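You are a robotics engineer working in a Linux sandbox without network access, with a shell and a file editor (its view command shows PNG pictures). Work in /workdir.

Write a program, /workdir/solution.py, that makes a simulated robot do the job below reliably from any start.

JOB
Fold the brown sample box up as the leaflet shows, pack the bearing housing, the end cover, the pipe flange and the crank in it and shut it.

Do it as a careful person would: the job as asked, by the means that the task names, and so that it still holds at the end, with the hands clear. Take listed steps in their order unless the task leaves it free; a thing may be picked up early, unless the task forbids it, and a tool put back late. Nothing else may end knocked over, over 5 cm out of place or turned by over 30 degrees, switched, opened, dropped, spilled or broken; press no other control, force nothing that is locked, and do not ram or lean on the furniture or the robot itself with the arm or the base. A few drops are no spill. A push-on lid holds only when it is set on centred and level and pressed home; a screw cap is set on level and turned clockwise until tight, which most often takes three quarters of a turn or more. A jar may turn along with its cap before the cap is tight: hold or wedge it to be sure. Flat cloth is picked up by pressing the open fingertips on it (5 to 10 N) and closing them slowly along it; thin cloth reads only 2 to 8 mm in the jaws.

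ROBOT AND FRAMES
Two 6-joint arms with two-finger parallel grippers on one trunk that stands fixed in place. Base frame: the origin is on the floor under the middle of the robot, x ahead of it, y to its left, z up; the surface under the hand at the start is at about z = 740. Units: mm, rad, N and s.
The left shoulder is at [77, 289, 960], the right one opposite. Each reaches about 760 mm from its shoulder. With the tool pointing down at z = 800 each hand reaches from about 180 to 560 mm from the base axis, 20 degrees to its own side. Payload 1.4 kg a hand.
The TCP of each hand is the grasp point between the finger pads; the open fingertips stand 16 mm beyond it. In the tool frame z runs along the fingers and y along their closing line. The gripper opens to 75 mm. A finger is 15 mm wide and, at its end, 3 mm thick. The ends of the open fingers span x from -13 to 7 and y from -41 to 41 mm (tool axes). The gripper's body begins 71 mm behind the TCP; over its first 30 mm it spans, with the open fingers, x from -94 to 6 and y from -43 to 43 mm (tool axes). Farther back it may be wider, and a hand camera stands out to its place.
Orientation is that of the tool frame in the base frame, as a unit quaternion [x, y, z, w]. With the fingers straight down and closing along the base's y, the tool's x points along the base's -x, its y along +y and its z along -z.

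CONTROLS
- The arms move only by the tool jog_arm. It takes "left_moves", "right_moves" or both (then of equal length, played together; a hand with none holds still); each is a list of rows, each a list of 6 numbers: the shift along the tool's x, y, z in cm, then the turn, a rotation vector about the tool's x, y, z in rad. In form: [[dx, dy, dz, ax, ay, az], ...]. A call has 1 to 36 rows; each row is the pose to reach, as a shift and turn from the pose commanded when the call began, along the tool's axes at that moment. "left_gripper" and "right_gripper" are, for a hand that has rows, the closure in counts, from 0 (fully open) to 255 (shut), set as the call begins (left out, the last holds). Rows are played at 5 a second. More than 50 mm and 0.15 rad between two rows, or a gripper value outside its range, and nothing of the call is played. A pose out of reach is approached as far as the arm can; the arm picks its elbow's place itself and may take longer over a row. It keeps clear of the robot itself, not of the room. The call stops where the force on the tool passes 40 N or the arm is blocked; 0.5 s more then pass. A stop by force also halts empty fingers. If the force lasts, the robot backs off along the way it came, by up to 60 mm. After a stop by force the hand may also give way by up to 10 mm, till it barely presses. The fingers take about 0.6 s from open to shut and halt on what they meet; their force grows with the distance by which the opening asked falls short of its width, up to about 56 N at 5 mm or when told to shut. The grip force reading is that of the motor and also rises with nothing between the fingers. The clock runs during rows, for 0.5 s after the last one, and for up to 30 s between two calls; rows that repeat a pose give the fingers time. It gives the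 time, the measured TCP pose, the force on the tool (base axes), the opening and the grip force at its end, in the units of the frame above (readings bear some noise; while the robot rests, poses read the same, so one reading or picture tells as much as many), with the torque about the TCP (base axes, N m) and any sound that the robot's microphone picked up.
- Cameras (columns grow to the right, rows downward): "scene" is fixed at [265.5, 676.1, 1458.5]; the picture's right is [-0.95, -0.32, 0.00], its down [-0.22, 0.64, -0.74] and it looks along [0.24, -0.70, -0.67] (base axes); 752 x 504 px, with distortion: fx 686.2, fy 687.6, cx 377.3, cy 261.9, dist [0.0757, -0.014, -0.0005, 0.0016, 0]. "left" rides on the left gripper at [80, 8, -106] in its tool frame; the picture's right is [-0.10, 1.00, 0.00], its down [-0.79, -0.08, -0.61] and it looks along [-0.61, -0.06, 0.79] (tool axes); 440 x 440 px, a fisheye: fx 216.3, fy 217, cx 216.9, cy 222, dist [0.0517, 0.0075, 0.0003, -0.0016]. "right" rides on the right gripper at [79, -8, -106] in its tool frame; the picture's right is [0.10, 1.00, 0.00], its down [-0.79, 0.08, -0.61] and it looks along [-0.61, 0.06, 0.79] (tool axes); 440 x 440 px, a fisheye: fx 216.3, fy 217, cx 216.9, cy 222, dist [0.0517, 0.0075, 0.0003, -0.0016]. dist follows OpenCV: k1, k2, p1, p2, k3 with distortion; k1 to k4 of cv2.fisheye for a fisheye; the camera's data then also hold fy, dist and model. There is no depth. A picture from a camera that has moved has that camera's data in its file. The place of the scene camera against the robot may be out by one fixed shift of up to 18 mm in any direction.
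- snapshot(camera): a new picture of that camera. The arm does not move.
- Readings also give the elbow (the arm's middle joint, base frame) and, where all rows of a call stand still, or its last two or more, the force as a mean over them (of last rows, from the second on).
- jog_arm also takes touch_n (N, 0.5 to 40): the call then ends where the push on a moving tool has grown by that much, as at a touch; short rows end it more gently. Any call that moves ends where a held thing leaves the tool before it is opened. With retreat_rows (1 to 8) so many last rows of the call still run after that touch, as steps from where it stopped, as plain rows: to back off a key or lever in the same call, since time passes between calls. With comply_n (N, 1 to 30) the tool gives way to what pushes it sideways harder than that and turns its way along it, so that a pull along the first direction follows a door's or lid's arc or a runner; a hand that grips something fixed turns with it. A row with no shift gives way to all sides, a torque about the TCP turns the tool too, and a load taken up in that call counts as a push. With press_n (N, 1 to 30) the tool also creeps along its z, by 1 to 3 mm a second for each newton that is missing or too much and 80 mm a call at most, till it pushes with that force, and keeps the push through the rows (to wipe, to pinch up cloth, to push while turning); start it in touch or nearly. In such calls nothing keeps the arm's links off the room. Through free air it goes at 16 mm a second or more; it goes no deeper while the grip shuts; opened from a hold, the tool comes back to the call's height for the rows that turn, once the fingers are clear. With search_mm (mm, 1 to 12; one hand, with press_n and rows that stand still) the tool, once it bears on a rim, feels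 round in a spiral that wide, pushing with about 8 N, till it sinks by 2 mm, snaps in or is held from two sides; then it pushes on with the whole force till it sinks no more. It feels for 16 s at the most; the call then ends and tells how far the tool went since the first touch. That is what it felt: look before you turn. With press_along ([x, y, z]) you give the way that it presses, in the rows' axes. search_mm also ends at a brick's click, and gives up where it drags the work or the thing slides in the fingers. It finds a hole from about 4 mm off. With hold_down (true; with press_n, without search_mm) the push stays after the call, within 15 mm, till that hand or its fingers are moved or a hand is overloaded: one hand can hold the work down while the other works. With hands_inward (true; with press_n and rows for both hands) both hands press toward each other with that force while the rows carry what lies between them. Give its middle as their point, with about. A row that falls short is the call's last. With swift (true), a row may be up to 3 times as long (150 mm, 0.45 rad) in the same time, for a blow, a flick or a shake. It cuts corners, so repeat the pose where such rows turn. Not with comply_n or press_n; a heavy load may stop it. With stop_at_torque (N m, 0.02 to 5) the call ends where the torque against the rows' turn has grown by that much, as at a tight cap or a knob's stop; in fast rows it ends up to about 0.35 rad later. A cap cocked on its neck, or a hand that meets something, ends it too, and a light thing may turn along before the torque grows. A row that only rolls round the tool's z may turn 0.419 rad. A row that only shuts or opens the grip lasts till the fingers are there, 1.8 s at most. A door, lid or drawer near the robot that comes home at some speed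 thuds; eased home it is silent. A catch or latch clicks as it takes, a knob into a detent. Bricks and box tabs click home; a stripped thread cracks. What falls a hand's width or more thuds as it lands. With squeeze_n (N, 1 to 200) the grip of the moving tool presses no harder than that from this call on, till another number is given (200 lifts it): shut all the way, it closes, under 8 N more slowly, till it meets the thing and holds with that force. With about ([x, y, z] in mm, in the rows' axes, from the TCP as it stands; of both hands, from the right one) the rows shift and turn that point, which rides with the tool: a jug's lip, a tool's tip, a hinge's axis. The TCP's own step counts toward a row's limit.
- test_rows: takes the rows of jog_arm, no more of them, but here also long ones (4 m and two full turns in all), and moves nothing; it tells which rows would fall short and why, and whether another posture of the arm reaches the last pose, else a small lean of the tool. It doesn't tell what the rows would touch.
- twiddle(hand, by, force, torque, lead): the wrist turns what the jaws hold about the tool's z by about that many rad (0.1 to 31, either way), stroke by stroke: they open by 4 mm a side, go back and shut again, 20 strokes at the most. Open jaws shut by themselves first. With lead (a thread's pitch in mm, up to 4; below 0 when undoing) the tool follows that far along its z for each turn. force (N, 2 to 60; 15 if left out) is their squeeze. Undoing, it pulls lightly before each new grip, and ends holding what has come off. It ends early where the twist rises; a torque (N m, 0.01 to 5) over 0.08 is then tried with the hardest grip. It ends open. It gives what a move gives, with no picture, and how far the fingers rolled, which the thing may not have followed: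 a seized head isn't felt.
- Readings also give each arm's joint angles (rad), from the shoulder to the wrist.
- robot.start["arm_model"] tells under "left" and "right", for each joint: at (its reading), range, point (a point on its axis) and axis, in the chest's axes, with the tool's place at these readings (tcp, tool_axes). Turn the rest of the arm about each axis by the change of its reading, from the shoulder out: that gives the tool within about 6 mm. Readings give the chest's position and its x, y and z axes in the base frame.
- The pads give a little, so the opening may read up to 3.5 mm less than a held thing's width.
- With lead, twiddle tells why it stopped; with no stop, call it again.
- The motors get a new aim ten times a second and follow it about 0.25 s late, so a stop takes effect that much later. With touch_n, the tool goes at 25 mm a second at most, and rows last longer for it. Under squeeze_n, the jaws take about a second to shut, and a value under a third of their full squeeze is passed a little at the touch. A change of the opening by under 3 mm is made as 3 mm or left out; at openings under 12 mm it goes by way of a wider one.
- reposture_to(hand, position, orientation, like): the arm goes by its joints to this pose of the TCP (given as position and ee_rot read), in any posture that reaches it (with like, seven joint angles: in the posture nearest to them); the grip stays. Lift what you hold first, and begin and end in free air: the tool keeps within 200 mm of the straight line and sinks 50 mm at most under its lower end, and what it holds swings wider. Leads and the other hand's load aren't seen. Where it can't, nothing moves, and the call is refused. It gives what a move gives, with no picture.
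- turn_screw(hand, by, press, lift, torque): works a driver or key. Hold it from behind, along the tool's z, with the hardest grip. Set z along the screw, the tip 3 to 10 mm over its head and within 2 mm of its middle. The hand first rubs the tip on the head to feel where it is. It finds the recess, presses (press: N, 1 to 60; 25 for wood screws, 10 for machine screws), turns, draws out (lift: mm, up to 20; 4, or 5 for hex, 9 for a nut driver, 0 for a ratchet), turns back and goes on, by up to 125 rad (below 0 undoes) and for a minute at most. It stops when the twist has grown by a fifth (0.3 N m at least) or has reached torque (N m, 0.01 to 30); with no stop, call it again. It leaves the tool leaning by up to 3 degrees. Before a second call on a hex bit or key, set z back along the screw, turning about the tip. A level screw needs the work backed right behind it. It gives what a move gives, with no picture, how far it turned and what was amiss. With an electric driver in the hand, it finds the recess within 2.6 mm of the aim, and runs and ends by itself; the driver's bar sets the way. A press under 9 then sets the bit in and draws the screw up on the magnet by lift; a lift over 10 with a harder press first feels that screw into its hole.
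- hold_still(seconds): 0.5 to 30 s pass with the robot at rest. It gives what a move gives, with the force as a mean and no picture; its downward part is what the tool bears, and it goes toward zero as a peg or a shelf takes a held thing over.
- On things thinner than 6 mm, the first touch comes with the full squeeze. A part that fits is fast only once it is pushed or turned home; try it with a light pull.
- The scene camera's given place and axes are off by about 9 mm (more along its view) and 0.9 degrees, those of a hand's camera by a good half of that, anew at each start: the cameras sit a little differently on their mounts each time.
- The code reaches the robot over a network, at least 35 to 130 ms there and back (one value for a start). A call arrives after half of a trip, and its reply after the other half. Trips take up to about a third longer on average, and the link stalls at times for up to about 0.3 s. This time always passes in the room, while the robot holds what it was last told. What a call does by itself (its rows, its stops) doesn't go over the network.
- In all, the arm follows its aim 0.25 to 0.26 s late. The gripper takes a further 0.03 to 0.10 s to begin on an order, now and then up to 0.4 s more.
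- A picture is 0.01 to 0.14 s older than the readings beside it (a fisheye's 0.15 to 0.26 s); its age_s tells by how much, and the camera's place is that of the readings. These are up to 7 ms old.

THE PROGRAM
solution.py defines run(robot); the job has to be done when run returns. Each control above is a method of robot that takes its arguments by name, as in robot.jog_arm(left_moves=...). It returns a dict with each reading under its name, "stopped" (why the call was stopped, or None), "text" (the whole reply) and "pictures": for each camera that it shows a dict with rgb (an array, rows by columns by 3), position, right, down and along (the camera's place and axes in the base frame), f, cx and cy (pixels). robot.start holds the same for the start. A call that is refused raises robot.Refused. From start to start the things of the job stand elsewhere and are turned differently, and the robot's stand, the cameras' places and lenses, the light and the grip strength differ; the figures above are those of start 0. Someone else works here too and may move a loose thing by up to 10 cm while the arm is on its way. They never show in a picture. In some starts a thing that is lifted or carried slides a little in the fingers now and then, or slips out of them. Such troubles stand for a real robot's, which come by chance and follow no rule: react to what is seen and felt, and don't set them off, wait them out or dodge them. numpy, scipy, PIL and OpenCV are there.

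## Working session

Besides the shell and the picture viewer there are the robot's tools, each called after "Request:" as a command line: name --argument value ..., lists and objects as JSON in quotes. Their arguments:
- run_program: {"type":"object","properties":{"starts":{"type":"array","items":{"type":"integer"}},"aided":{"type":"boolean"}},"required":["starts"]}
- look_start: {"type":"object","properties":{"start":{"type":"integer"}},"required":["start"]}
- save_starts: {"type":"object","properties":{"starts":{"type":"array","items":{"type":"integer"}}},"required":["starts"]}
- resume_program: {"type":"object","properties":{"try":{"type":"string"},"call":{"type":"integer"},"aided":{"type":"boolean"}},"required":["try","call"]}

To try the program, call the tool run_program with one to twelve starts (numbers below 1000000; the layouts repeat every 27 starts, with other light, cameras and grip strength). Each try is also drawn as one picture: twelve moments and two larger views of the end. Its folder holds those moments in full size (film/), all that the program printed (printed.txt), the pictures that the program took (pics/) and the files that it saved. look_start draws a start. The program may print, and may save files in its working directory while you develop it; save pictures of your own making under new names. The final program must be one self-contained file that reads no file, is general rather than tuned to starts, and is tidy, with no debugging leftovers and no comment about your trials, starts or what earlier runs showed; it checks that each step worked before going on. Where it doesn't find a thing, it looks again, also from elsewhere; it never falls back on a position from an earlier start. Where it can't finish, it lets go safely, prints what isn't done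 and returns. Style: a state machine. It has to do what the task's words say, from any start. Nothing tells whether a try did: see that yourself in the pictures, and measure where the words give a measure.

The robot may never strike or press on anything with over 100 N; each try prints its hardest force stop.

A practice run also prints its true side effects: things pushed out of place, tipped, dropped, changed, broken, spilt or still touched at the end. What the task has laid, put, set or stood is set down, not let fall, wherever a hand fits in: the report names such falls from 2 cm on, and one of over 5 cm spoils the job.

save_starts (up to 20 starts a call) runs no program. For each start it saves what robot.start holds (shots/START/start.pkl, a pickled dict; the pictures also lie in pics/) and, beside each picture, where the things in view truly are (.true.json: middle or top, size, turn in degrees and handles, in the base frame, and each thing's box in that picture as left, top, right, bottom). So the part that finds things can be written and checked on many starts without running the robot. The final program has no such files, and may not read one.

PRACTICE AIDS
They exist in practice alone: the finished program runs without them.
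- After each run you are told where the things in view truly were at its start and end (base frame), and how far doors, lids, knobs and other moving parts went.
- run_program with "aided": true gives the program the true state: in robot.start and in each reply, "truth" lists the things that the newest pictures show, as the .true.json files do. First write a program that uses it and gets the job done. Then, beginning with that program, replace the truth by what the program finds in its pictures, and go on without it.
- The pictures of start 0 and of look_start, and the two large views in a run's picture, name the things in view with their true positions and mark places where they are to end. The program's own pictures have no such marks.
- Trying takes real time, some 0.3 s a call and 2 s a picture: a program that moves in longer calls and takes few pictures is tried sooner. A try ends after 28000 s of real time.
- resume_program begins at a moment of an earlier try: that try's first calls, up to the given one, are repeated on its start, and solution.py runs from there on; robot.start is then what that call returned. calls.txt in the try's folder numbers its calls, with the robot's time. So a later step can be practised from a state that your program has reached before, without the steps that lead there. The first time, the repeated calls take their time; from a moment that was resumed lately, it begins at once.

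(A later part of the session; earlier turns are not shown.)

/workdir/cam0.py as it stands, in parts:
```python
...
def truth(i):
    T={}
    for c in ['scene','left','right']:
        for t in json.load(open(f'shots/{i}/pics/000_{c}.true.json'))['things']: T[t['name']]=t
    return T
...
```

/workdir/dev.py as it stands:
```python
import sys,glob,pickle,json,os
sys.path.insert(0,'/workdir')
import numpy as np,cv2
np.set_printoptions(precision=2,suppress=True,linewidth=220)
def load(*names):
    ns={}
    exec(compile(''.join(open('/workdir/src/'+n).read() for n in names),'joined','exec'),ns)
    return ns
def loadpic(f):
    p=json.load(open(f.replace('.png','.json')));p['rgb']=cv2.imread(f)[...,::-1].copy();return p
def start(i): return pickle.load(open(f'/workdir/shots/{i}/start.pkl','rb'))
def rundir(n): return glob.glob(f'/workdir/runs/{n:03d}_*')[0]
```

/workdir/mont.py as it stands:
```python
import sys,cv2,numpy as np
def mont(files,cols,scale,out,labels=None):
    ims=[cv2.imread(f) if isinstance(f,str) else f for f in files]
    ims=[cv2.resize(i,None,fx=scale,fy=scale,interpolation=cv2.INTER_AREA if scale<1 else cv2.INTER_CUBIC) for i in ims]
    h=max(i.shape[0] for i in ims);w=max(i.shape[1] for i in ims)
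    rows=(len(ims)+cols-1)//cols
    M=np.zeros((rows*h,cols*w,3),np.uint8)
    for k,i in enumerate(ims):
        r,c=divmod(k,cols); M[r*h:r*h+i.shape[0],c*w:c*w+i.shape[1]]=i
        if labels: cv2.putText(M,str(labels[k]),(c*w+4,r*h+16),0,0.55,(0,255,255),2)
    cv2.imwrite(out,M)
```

View /workdir/v/a.png

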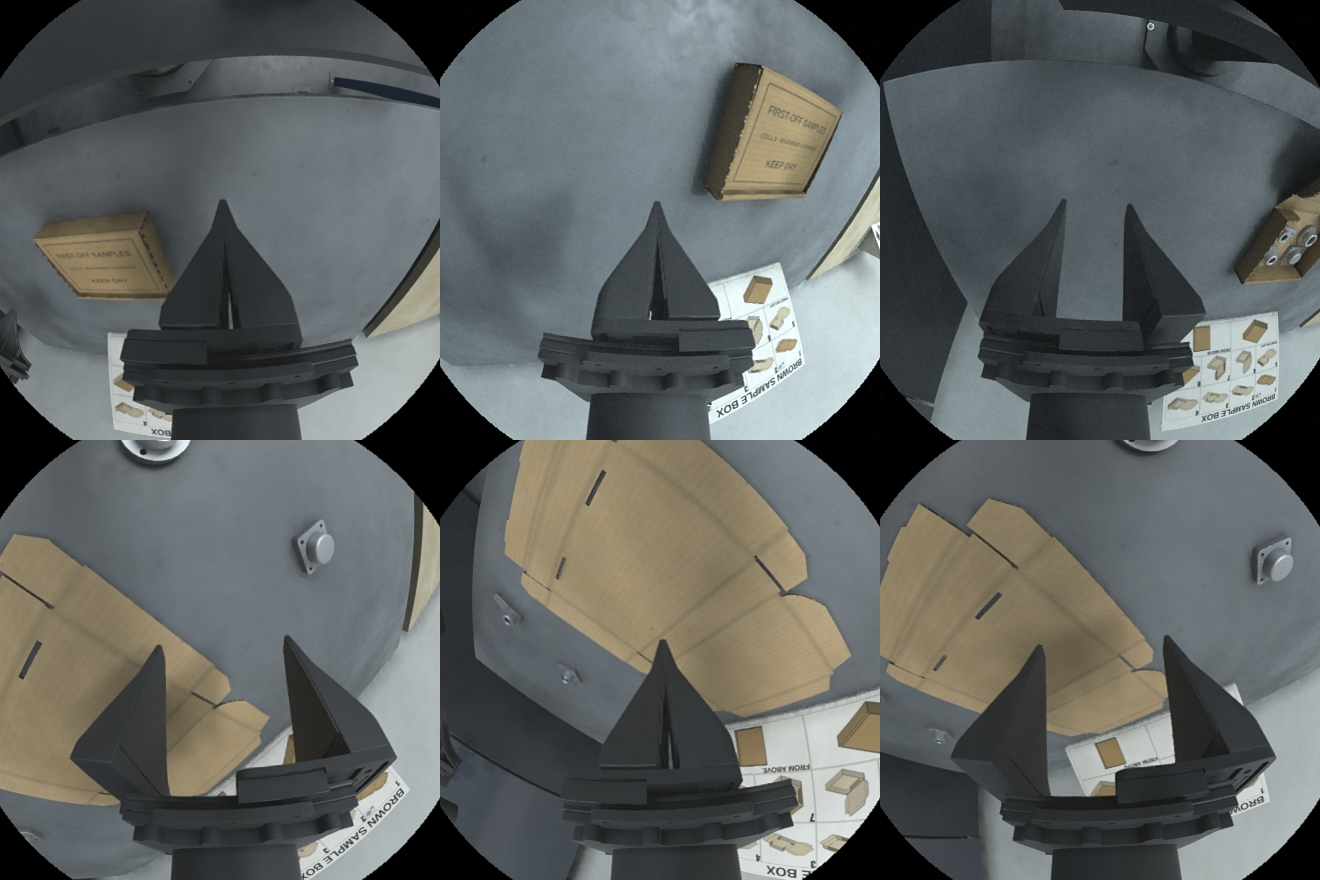

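View /workdir/v/m1.png

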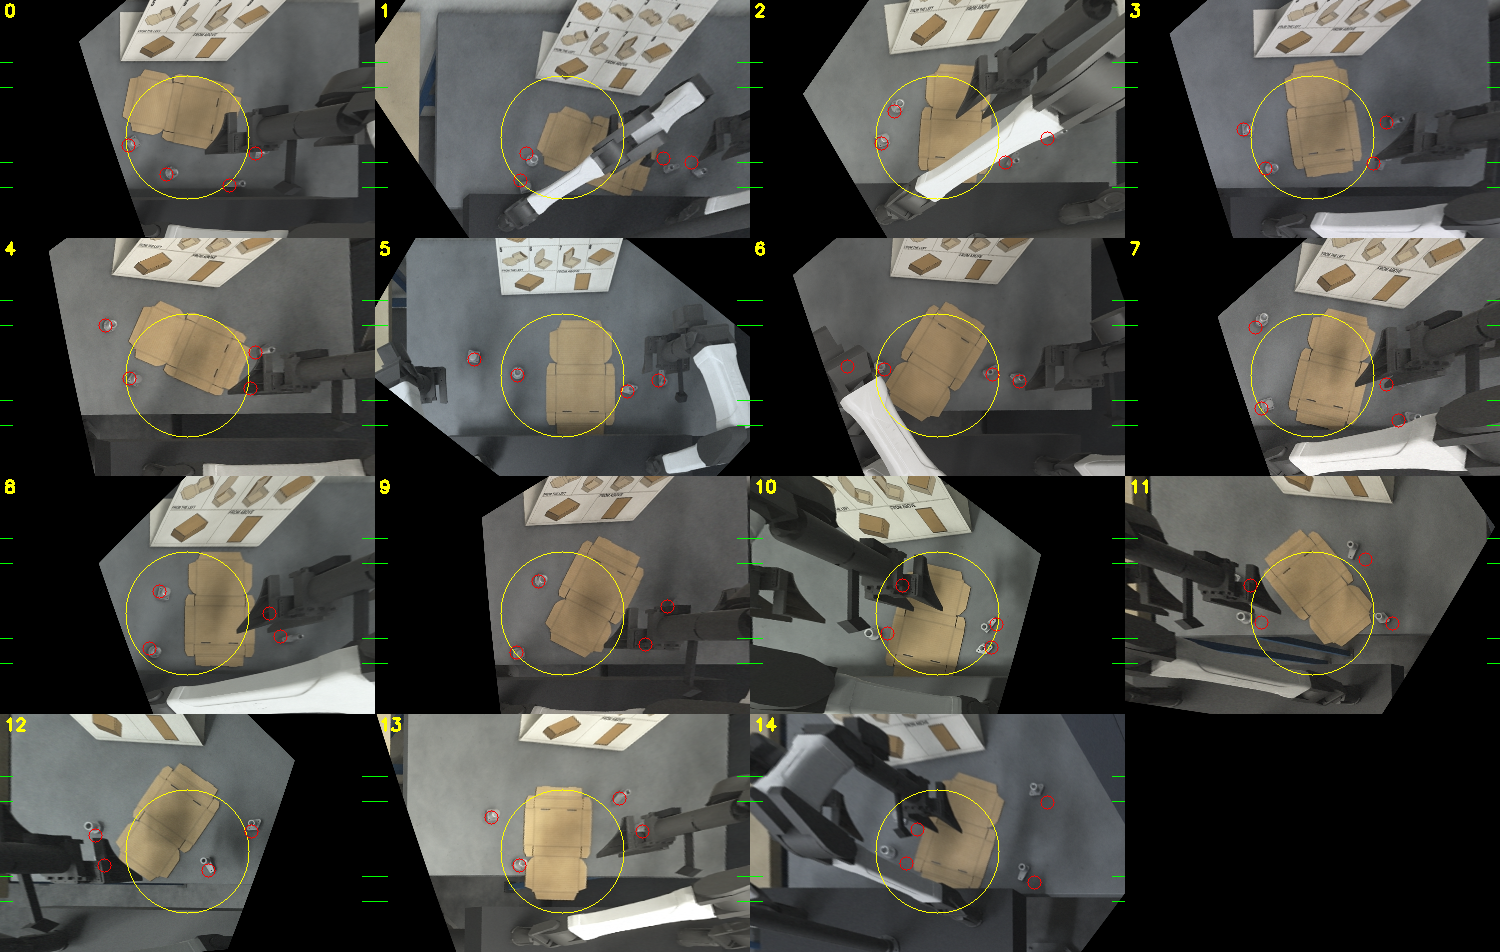

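```bash
cd /workdir; cat cam0.py fit0.py kin2.py; python3 - <<'E'
from cam0 import *
import collections
S=collections.defaultdict(set)
for i in range(27):
    T=truth(i)
    T=T if isinstance(T,dict) else {t['name']:t for t in T}
    s=f"{i:2d} "
    for n in ('brown sample box','bearing housing','end cover','pipe flange','crank','leaflet'):
        if n in T:
            t=T[n];s+=f"{n[:3]}({t['centre'][0]:.0f},{t['centre'][1]:.0f},{t['yaw']:.0f}) ";S[n].add(tuple(t.get('size',())))
    print(s,[n for n in T if 'brown' not in n and n not in S])
print({k:v for k,v in S.items() if k!='brown sample box'})
E
```

```text
import numpy as np,cv2,pickle,json
from scipy.spatial.transform import Rotation as Rot
def project(p,P,pos=None,R=None):
    if R is None: R=np.array([p['right'],p['down'],p['along']])
    if pos is None: pos=np.array(p['position'])
    Q=(np.asarray(P,float)-pos)@R.T
    d=p['dist']
    if p['model']=='fisheye':
        r=np.hypot(Q[...,0],Q[...,1])+1e-9; th=np.arctan2(r,Q[...,2]); t2=th*th
        s=th*(1+t2*(d[0]+t2*(d[1]+t2*(d[2]+t2*d[3]))))/r
        x,y=Q[...,0]*s,Q[...,1]*s
    else:
        a,b=Q[...,0]/Q[...,2],Q[...,1]/Q[...,2]; r2=a*a+b*b
        k=1+r2*(d[0]+r2*(d[1]+r2*d[4]))
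        x=a*k+2*d[2]*a*b+d[3]*(r2+2*a*a); y=b*k+d[2]*(r2+2*b*b)+2*d[3]*a*b
    return np.stack([p['f']*x+p['cx'],p['fy']*y+p['cy']],-1)
def truth(i):
    T={}
    for c in ['scene','left','right']:
        for t in json.load(open(f'shots/{i}/pics/000_{c}.true.json'))['things']: T[t['name']]=t
    return T
def rect(p,c,yaw,s=3,z=742.7,xr=(-160,160),yr=(-190,320),**k):
    xs=np.arange(xr[0],xr[1],1/s);ys=np.arange(yr[1],yr[0],-1/s)
    X,Y=np.meshgrid(xs,ys);a=np.radians(yaw)
    P=np.stack([c[0]+X*np.cos(a)-Y*np.sin(a),c[1]+X*np.sin(a)+Y*np.cos(a),X*0+z],-1)
    uv=project(p,P,**k).astype(np.float32)
    return cv2.remap(p['rgb'][...,::-1],uv[...,0],uv[...,1],cv2.INTER_CUBIC)
from cam0 import *
from scipy.optimize import least_squares
from scipy.ndimage import map_coordinates,gaussian_filter
import glob,os
np.set_printoptions(precision=1,suppress=True,linewidth=200)
HALF=[(0,291),(77,291),(88.5,259),(93,259),(93,252),(123.5,240),(123.5,159),(117,144),(107,130),(93,121.5),None,(99.5,120),(126,120),(134,103),(134,74),None,(135.5,73),(135.5,-73),None,(134,-74),(134,-106),(126,-124),(99.5,-124),None,(93.5,-125),(92,-159),(71,-159),None,(70,-162),(38,-162),None,(36,-159),(0,-159)]
def samples(H=HALF,step=5):
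    P=[];N=[];I=[]
    for k,(a,b) in enumerate(zip(H,H[1:])):
        if a is None or b is None: continue
        a,b=np.array(a,float),np.array(b,float);L=np.linalg.norm(b-a)
        if L<9: continue
        t=(b-a)/L;n=np.array([-t[1],t[0]])
        for s in np.linspace(3,L-3,max(2,int(L/step))):
            for m in(1,-1):
                P.append((a+s*t)*[m,1]);N.append(n*[m,1]);I.append(k)
    return np.array(P),np.array(N),np.array(I)
def loadpic(f):
    p=json.load(open(f.replace('.png','.json')));p['rgb']=cv2.imread(f)[...,::-1].copy();return p
def fitcam(p,c,yaw,H=HALF,th=2.8):
    P,N,I=samples(H);Rb=Rot.from_euler('z',yaw,degrees=True).as_matrix()
    R0=np.array([p['right'],p['down'],p['along']])@Rb;u,_,v=np.linalg.svd(R0);R0=u@v
    t0=Rb.T@(np.array(p['position'])-[c[0],c[1],740])
    rgb=p['rgb'].astype(float);br=rgb[...,0]-rgb[...,2];lum=rgb.mean(-1)
    x=np.zeros(6)
    def cam(x): return t0+x[:3],R0@Rot.from_rotvec(x[3:]/200).as_matrix().T
    for W in [24,16,10,6,4,3,3]:
        t,R=cam(x)
        z=np.where(((t[:2]-P)*N).sum(1)>0,0.0,th)
        z=z*0+th
        Q=np.c_[P,z];uv=project(p,Q,t,R)
        T=np.c_[-N[:,1],N[:,0],0*z];d=project(p,Q+T,t,R)-uv;d/=np.linalg.norm(d,axis=1)[:,None]
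        n=np.c_[d[:,1],-d[:,0]];n*=np.sign(((project(p,Q+np.c_[N,0*z],t,R)-uv)*n).sum(1))[:,None]
        s=np.arange(-W-3,W+3.01,0.25);S=uv[:,None]+s[None,:,None]*n[:,None]
        B=map_coordinates(br,[S[...,1],S[...,0]],order=1);Lm=map_coordinates(lum,[S[...,1],S[...,0]],order=1)
        B=gaussian_filter(B,(0,2));G=B[:,:-8]-B[:,8:];G[:,:8]=0;G[:,-8:]=0
        k=G.argmax(1);i=np.arange(len(k));kk=np.clip(k+4,12,len(s)-13)
        ok=(G[i,k]>12)&(Lm[i,kk+12]>62)&(B[i,kk+12]<12)
        off=s[k+4];tgt=uv+off[:,None]*n
        def res(x):
            t,R=cam(x);return np.r_[((project(p,Q[ok],t,R)-tgt[ok])*n[ok]).sum(1),x*0.02]
        x=least_squares(res,x,loss='cauchy',f_scale=max(0.4,W/8)).x
    t,R=cam(x);r=res(x)[:-6]
    scale=np.abs(((project(p,Q+np.c_[N,0*z],t,R)-uv)*n).sum(1))
    return dict(pos=Rb@t+[c[0],c[1],740],R=R@Rb.T,r=r,I=I[ok],rmm=-r/np.maximum(scale[ok],.2),P=P[ok],N=N[ok],facing=(((t[:2]-P)*N).sum(1)/t[2])[ok],sc=scale[ok])
if __name__=='__main__':
    out=[];c=(411.3,-25.2);yaw=-82.6;ims=[]
    for f in sorted(glob.glob('runs/004_start3/pics/*.png')):
        p=loadpic(f);F=fitcam(p,c,yaw);R0=np.array([p['right'],p['down'],p['along']])
        print(f[-13:],len(F['r']),np.median(abs(F['r'])).round(2),F['pos']-p['position'],np.degrees(Rot.from_matrix(F['R'].T@R0).as_rotvec()))
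        out.append((f,F))
        im=rect(p,c,yaw,s=3,pos=F['pos'],R=F['R']).astype(float)
        if 'scene' not in f: ims.append(im)
    pickle.dump(out,open('v/fit.pkl','wb'))
    A=np.array(ims);w=(A.mean(-1)>62)[...,None]*1.0
    M=(A*w).sum(0)/np.maximum(w.sum(0),1)
    cv2.imwrite('v/avg.png',M)
from kin0 import *
L=pickle.load(open('runs/004_start3/log.pkl','rb'));F=dict(pickle.load(open('v/fit.pkl','rb')))
def se3(x):
    T=np.eye(4);T[:3,:3]=rv(np.radians(x[3:]));T[:3,3]=x[:3];return T
cal={}
for h in('left','right'):
    m=s0['arm_model'][h];fs=[f for f in F if h in f][1:]
    es=[(i,e) for i,e in enumerate(L) if e['name']=='snapshot' and e['args']['camera']==h]
    D=[]
    for f,(i,e) in zip(fs,es):
        if '017' in f: continue
        p=loadpic(f);q=e['q'][h][J];M=e['meas'][h]
        C=np.eye(4);u,_,v=np.linalg.svd(np.array([p['right'],p['down'],p['along']]).T);C[:3,:3]=u@v;C[:3,3]=p['position']
        X=np.linalg.inv(M)@C
        Ct=np.eye(4);Ct[:3,:3]=F[f]['R'].T;Ct[:3,3]=F[f]['pos'];Tt=Ct@np.linalg.inv(X)
        T,ax,pt=fk(m,q,True)
        com=T[:3,3]+T[:3,:3]@[-40,0,-120];g=np.einsum('ij,ij->i',np.cross(com-pt,[0,0,-1]),ax)
        D.append((q,Tt,g,np.sign(q-L[i-2]['q'][h][J]),M@np.linalg.inv(T)))
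    et=[e for e in L if e['n']==(40 if h=='left' else 88)][0]
    for name,use in[('no base',['mv']),('base',['mv','base']),('base+touch',['mv','base','touch'])]:
        def res(x,pr=False):
            out=[];B=se3(np.r_[x[12:15]*('base' in use),0,0,0])
            for q,Tt,g,mv,E in D:
                dq=x[:6]+x[15:21]*mv
                T=B@E@fk(m,q+np.radians(dq))@se3(x[6:12])
                out.append(np.r_[T[:3,3]-Tt[:3,3],100*Rot.from_matrix(T[:3,:3]@Tt[:3,:3].T).as_rotvec()])
            out=np.array(out)
            tz=(B@fk(m,et['q'][h][J]+np.radians(x[:6]))@[0,0,16,1])[2]-742.8
            if pr: return out,tz
            return np.r_[out.ravel(),x[:6]/4,x[6:9]/5,x[9:12]/0.7,x[12:15]/10,x[15:21]/0.3,tz*2*('touch' in use)]
        x=least_squares(res,np.zeros(21)).x;r,tz=res(x,True)
        np.set_printoptions(precision=2)
        print(h,name,'rms',r.std(0),'touch',round(tz,1),'\n   off',x[:6],'mount',x[6:12],'base',x[12:15],'mv',x[15:])
    cal[h]=dict(off=x[:6].round(2).tolist(),mount=x[6:12].round(2).tolist(),base=x[12:15].round(2).tolist())
print(cal)
 0 bro(490,-25,-12) bea(252,84,-4) end(369,235,-147) pip(335,-271,144) cra(207,-166,96)  []
 1 bro(361,-174,-20) bea(337,145,-132) end(230,170,13) pip(299,-516,79) cra(315,-405,-72)  []
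 2 bro(379,-55,-94) bea(506,171,130) end(377,226,-162) pip(398,-441,98) cra(301,-272,-31)  []
 3 bro(411,-25,-83) bea(277,190,-87) end(433,278,3) pip(459,-294,-11) cra(296,-242,163)  []
 4 bro(488,-46,-24) bea(601,327,164) end(389,234,-32) pip(494,-272,156) cra(348,-251,153)  []
 5 bro(319,-66,-91) bea(402,181,-33) end(466,354,-11) pip(337,-258,-80) cra(380,-385,5)  []
 6 bro(494,-42,58) bea(423,214,-45) end(437,361,125) pip(375,-327,67) cra(406,-221,-59)  []
 7 bro(342,-35,-104) bea(593,227,125) end(269,206,107) pip(220,-342,50) cra(363,-294,55)  []
 8 bro(366,-108,-91) bea(260,151,-144) end(489,113,166) pip(400,-328,39) cra(310,-371,99)  []
 9 bro(519,-143,63) bea(528,96,-105) end(243,183,-83) pip(277,-331,126) cra(427,-418,-31)  []
10 bro(296,13,-103) bea(321,202,97) end(512,142,-148) pip(265,-215,106) cra(358,-235,-43)  []
11 bro(524,-36,128) bea(364,204,-173) end(513,250,153) pip(360,-320,70) cra(618,-213,160)  []
12 bro(539,55,56) bea(465,368,136) end(345,333,-97) pip(482,-257,127) cra(324,-82,-153)  []
13 bro(493,14,89) bea(345,174,175) end(538,283,-173) pip(482,-321,-158) cra(614,-226,138)  []
14 bro(368,-121,-108) bea(354,124,59) end(488,80,165) pip(597,-440,127) cra(278,-387,156)  []
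15 bro(459,-69,64) bea(374,330,133) end(423,205,180) pip(293,-164,79) cra(281,-342,33)  []
16 bro(458,-85,-67) bea(591,312,-77) end(510,140,-38) pip(391,-357,22) cra(682,-233,72)  []
17 bro(446,-44,68) bea(418,219,69) end(547,192,-63) pip(363,-366,-72) cra(261,-276,-73)  []
18 bro(402,18,-117) bea(307,214,-41) end(432,205,-115) pip(426,-309,89) cra(392,-198,109)  []
19 bro(493,70,107) bea(381,284,63) end(469,319,131) pip(379,-179,53) cra(350,-295,82)  []
20 bro(368,31,-109) bea(400,444,-66) end(363,265,-45) pip(350,-287,80) cra(337,-190,-83)  []
21 bro(527,-146,122) bea(401,129,118) end(587,265,166) pip(469,-418,-66) cra(598,-340,-16)  []
22 bro(431,56,-108) bea(539,367,-101) end(563,268,31) pip(408,-223,100) cra(574,-220,112)  []
23 bro(334,-22,-91) bea(300,261,-20) end(441,185,140) pip(388,-258,-59) cra(497,-321,-59)  []
24 bro(413,43,-75) bea(394,227,140) end(267,293,-158) pip(278,-162,-170) cra(594,-78,15)  []
25 bro(359,62,-77) bea(333,283,58) end(379,364,-147) pip(500,-123,-165) cra(309,-141,-23)  []
26 bro(412,-19,-68) bea(304,283,-23) end(240,164,-10) pip(532,-262,-23) cra(315,-392,-53)  []
{'bearing housing': {(48.0, 48.0, 23.0)}, 'end cover': {(45.0, 45.0, 22.0)}, 'pipe flange': {(65.0, 43.0, 24.0)}, 'crank': {(63.0, 30.0, 23.0)}}
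```

```bash
cd /workdir; python3 kin2.py 2>&1 | grep -v "^{" | cut -c1-200; python3 - <<'E'
from dev import *
from mont import mont
rows={n:[] for n in ('bearing housing','end cover','pipe flange','crank')}
for i in range(30):
    for c in ('left','right'):
        im=cv2.imread(f'shots/{i}/pics/000_{c}.png')
        for t in json.load(open(f'shots/{i}/pics/000_{c}.true.json'))['things']:
            if t['name'] in rows and 'box' in t:
                l,tp,r,b=t['box']
                if min(l,tp)>15 and r<425 and b<230 and max(r-l,b-tp)>26:
                    rows[t['name']].append(cv2.getRectSubPix(im,(76,76),((l+r)/2,(tp+b)/2)))
print({k:len(v) for k,v in rows.items()})
ims=[]
for v in rows.values(): ims+=(v+[np.zeros((76,76,3),np.uint8)]*9)[:9]
mont(ims,9,2.2,'v/a.png')
E
```

```text
left no base rms [1.6  1.69 1.4  0.82 0.64 0.61] touch -3.0 
   off [-0.37  2.29 -3.3   3.34  1.87 -5.44] mount [-7.   -5.05 12.5   0.14  0.53  0.24] base [ 0. -0.  0.] mv [-0.32  0.04  0.18 -0.01 -0.31  0.05]
left base rms [1.05 0.66 0.97 0.38 0.29 0.19] touch -2.0 
   off [ 0.04  0.89 -0.36  2.67  1.33 -5.05] mount [-5.77 -3.7  10.79 -0.5   0.06  0.21] base [11.51 -4.39  0.87] mv [-0.16 -0.02 -0.04  0.08 -0.1   0.  ]
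left base+touch rms [1.11 0.59 0.95 0.39 0.28 0.15] touch -0.2 
   off [-0.06  0.82 -0.21  2.56  1.34 -5.16] mount [-5.66 -4.02 12.42 -0.48  0.07  0.21] base [11.23 -5.07  2.65] mv [-0.12  0.   -0.02  0.1  -0.12 -0.  ]
right no base rms [0.97 1.13 1.42 0.94 0.53 0.31] touch 1.3 
   off [-0.27 -0.86  1.69 -2.26 -0.97  2.34] mount [-0.88  1.08  2.96  0.25 -0.95  0.06] base [-0. -0.  0.] mv [-0.14 -0.08 -0.07  0.07 -0.15  0.02]
right base rms [0.78 0.55 0.94 0.42 0.38 0.21] touch 1.5 
   off [-0.35 -0.08  0.53 -2.72 -0.44  2.22] mount [-1.35  1.46  4.85 -0.17 -0.28  0.05] base [-7.91 -2.38  2.16] mv [-0.21 -0.06 -0.01 -0.02 -0.14 -0.02]
right base+touch rms [0.77 0.68 0.92 0.42 0.37 0.22] touch 0.2 
   off [-0.39 -0.01  0.4  -2.62 -0.45  2.18] mount [-1.41  1.44  3.64 -0.18 -0.31  0.05] base [-8.04 -2.2   0.85] mv [-0.22 -0.05  0.   -0.01 -0.1  -0.02]
{'bearing housing': 25, 'end cover': 23, 'pipe flange': 25, 'crank': 28}
```

View /workdir/v/a.png

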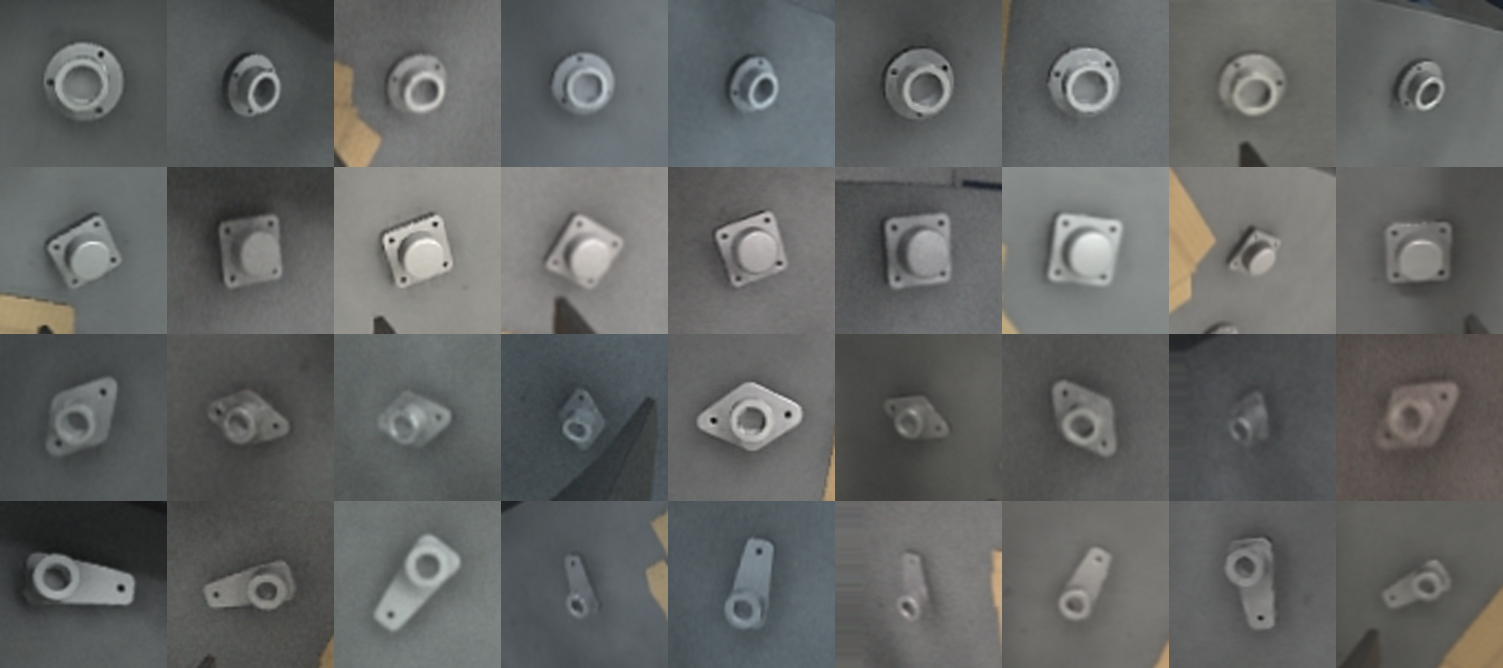

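```bash
cd /workdir && ls -la . src runs | head -150
```

```text
.:
total 148
drwxr-xr-x  9 agent agent  4096 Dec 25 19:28 .
drwxr-xr-x 22 root  root   4096 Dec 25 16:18 ..
drwxr-xr-x  2 agent agent  4096 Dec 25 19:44 __pycache__
-rw-r--r--  1 agent agent  1281 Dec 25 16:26 cam0.py
-rw-r--r--  1 agent agent   534 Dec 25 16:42 dev.py
-rw-r--r--  1 agent agent  3392 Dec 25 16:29 fit0.py
-rw-r--r--  1 agent agent  1571 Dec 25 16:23 geo0.py
-rw-r--r--  1 agent agent   870 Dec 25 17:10 geo1.py
-rw-r--r--  1 agent agent  1659 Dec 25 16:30 kin0.py
-rw-r--r--  1 agent agent  1918 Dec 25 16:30 kin1.py
-rw-r--r--  1 agent agent  2023 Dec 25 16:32 kin2.py
-rwxr-xr-x  1 agent agent    81 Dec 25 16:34 last.sh
-rw-r--r--  1 agent agent   735 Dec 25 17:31 lg.py
-rwxr-xr-x  1 agent agent    93 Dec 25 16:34 mk.sh
-rw-r--r--  1 agent agent   611 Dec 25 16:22 mont.py
drwxr-xr-x  2 agent agent  4096 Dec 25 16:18 pics
drwxr-xr-x 52 agent agent  4096 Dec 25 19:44 runs
drwxr-xr-x 32 agent agent  4096 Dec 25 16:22 shots
-rw-r--r--  1 agent agent 40937 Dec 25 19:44 solution.py
drwxr-xr-x  2 agent agent  4096 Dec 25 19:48 src
-rw-r--r--  1 agent agent  1505 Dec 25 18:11 st0.py
-rw-r--r--  1 agent agent  1843 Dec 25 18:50 st1.py
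-rw-r--r--  1 agent agent   691 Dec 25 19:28 st2.py
drwxr-xr-x  3 agent agent  4096 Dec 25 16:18 start0
-rw-r--r--  1 agent agent   811 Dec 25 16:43 stiff.py
drwxr-xr-x  2 agent agent  4096 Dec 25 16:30 v

runs:
total 208
drwxr-xr-x 52 agent agent 4096 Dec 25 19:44 .
drwxr-xr-x  9 agent agent 4096 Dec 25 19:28 ..
drwxr-xr-x  4 agent agent 4096 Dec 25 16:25 003_start3
drwxr-xr-x  4 agent agent 4096 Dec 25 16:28 004_start3
drwxr-xr-x  4 agent agent 4096 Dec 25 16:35 005_start3
drwxr-xr-x  4 agent agent 4096 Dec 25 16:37 006_start3
drwxr-xr-x  4 agent agent 4096 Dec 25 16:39 007_start3
drwxr-xr-x  4 agent agent 4096 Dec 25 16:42 008_start3
drwxr-xr-x  4 agent agent 4096 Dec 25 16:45 009_start3
drwxr-xr-x  4 agent agent 4096 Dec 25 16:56 010_start3
drwxr-xr-x  4 agent agent 4096 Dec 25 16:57 011_start3
drwxr-xr-x  4 agent agent 4096 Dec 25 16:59 012_start3
drwxr-xr-x  4 agent agent 4096 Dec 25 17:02 013_start3
drwxr-xr-x  4 agent agent 4096 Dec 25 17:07 014_start3
drwxr-xr-x  4 agent agent 4096 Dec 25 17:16 015_start3
drwxr-xr-x  4 agent agent 4096 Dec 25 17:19 016_start3
drwxr-xr-x  3 agent agent 4096 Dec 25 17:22 017_start3
drwxr-xr-x  4 agent agent 4096 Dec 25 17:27 018_start3
drwxr-xr-x  4 agent agent 4096 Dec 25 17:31 019_start3
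drwxr-xr-x  4 agent agent 4096 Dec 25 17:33 020_start3
drwxr-xr-x  4 agent agent 4096 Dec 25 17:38 021_start3
drwxr-xr-x  4 agent agent 4096 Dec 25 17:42 022_start3
drwxr-xr-x  4 agent agent 4096 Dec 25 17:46 023_start3
drwxr-xr-x  4 agent agent 4096 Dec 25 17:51 024_start3
drwxr-xr-x  4 agent agent 4096 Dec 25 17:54 025_start3
drwxr-xr-x  4 agent agent 4096 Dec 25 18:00 026_start3
drwxr-xr-x  4 agent agent 4096 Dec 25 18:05 027_start3
drwxr-xr-x  4 agent agent 4096 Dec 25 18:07 028_start3
drwxr-xr-x  4 agent agent 4096 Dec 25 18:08 029_start3
drwxr-xr-x  4 agent agent 4096 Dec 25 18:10 030_start3
drwxr-xr-x  4 agent agent 4096 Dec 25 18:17 031_start3
drwxr-xr-x  4 agent agent 4096 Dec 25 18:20 032_start3
drwxr-xr-x  4 agent agent 4096 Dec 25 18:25 033_start3
drwxr-xr-x  4 agent agent 4096 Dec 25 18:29 034_start3
drwxr-xr-x  4 agent agent 4096 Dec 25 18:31 035_start3
drwxr-xr-x  4 agent agent 4096 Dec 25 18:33 036_start3
drwxr-xr-x  4 agent agent 4096 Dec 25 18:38 037_start3
drwxr-xr-x  4 agent agent 4096 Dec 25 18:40 038_start3
drwxr-xr-x  4 agent agent 4096 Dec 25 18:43 039_start3
drwxr-xr-x  4 agent agent 4096 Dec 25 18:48 040_start3
drwxr-xr-x  4 agent agent 4096 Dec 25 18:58 041_start3
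drwxr-xr-x  4 agent agent 4096 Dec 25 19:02 042_start3
drwxr-xr-x  4 agent agent 4096 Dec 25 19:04 043_start3
drwxr-xr-x  4 agent agent 4096 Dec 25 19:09 044_start3
drwxr-xr-x  4 agent agent 4096 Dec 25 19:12 045_start3
drwxr-xr-x  4 agent agent 4096 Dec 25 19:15 046_start3
drwxr-xr-x  4 agent agent 4096 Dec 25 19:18 047_start3
drwxr-xr-x  4 agent agent 4096 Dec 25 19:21 048_start3
drwxr-xr-x  4 agent agent 4096 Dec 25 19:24 049_start3
drwxr-xr-x  4 agent agent 4096 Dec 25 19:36 050_start3
drwxr-xr-x  4 agent agent 4096 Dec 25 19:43 051_start3
drwxr-xr-x  4 agent agent 4096 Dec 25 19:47 052_start3

src:
total 88
drwxr-xr-x 2 agent agent  4096 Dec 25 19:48 .
drwxr-xr-x 9 agent agent  4096 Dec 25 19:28 ..
-rw-r--r-- 1 agent agent 13081 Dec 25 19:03 a_core.py
-rw-r--r-- 1 agent agent  3704 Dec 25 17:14 b_box.py
-rw-r--r-- 1 agent agent 17771 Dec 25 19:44 c_ops.py
-rw-r--r-- 1 agent agent 17771 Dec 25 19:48 c_ops_r52.txt
-rw-r--r-- 1 agent agent  2614 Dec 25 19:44 e1.py
-rw-r--r-- 1 agent agent  2614 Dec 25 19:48 e1_r52.txt
-rw-r--r-- 1 agent agent   999 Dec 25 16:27 x_cal.py
-rw-r--r-- 1 agent agent  3767 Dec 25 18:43 x_dev.py
-rw-r--r-- 1 agent agent  3472 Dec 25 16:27 x_lib.py
```

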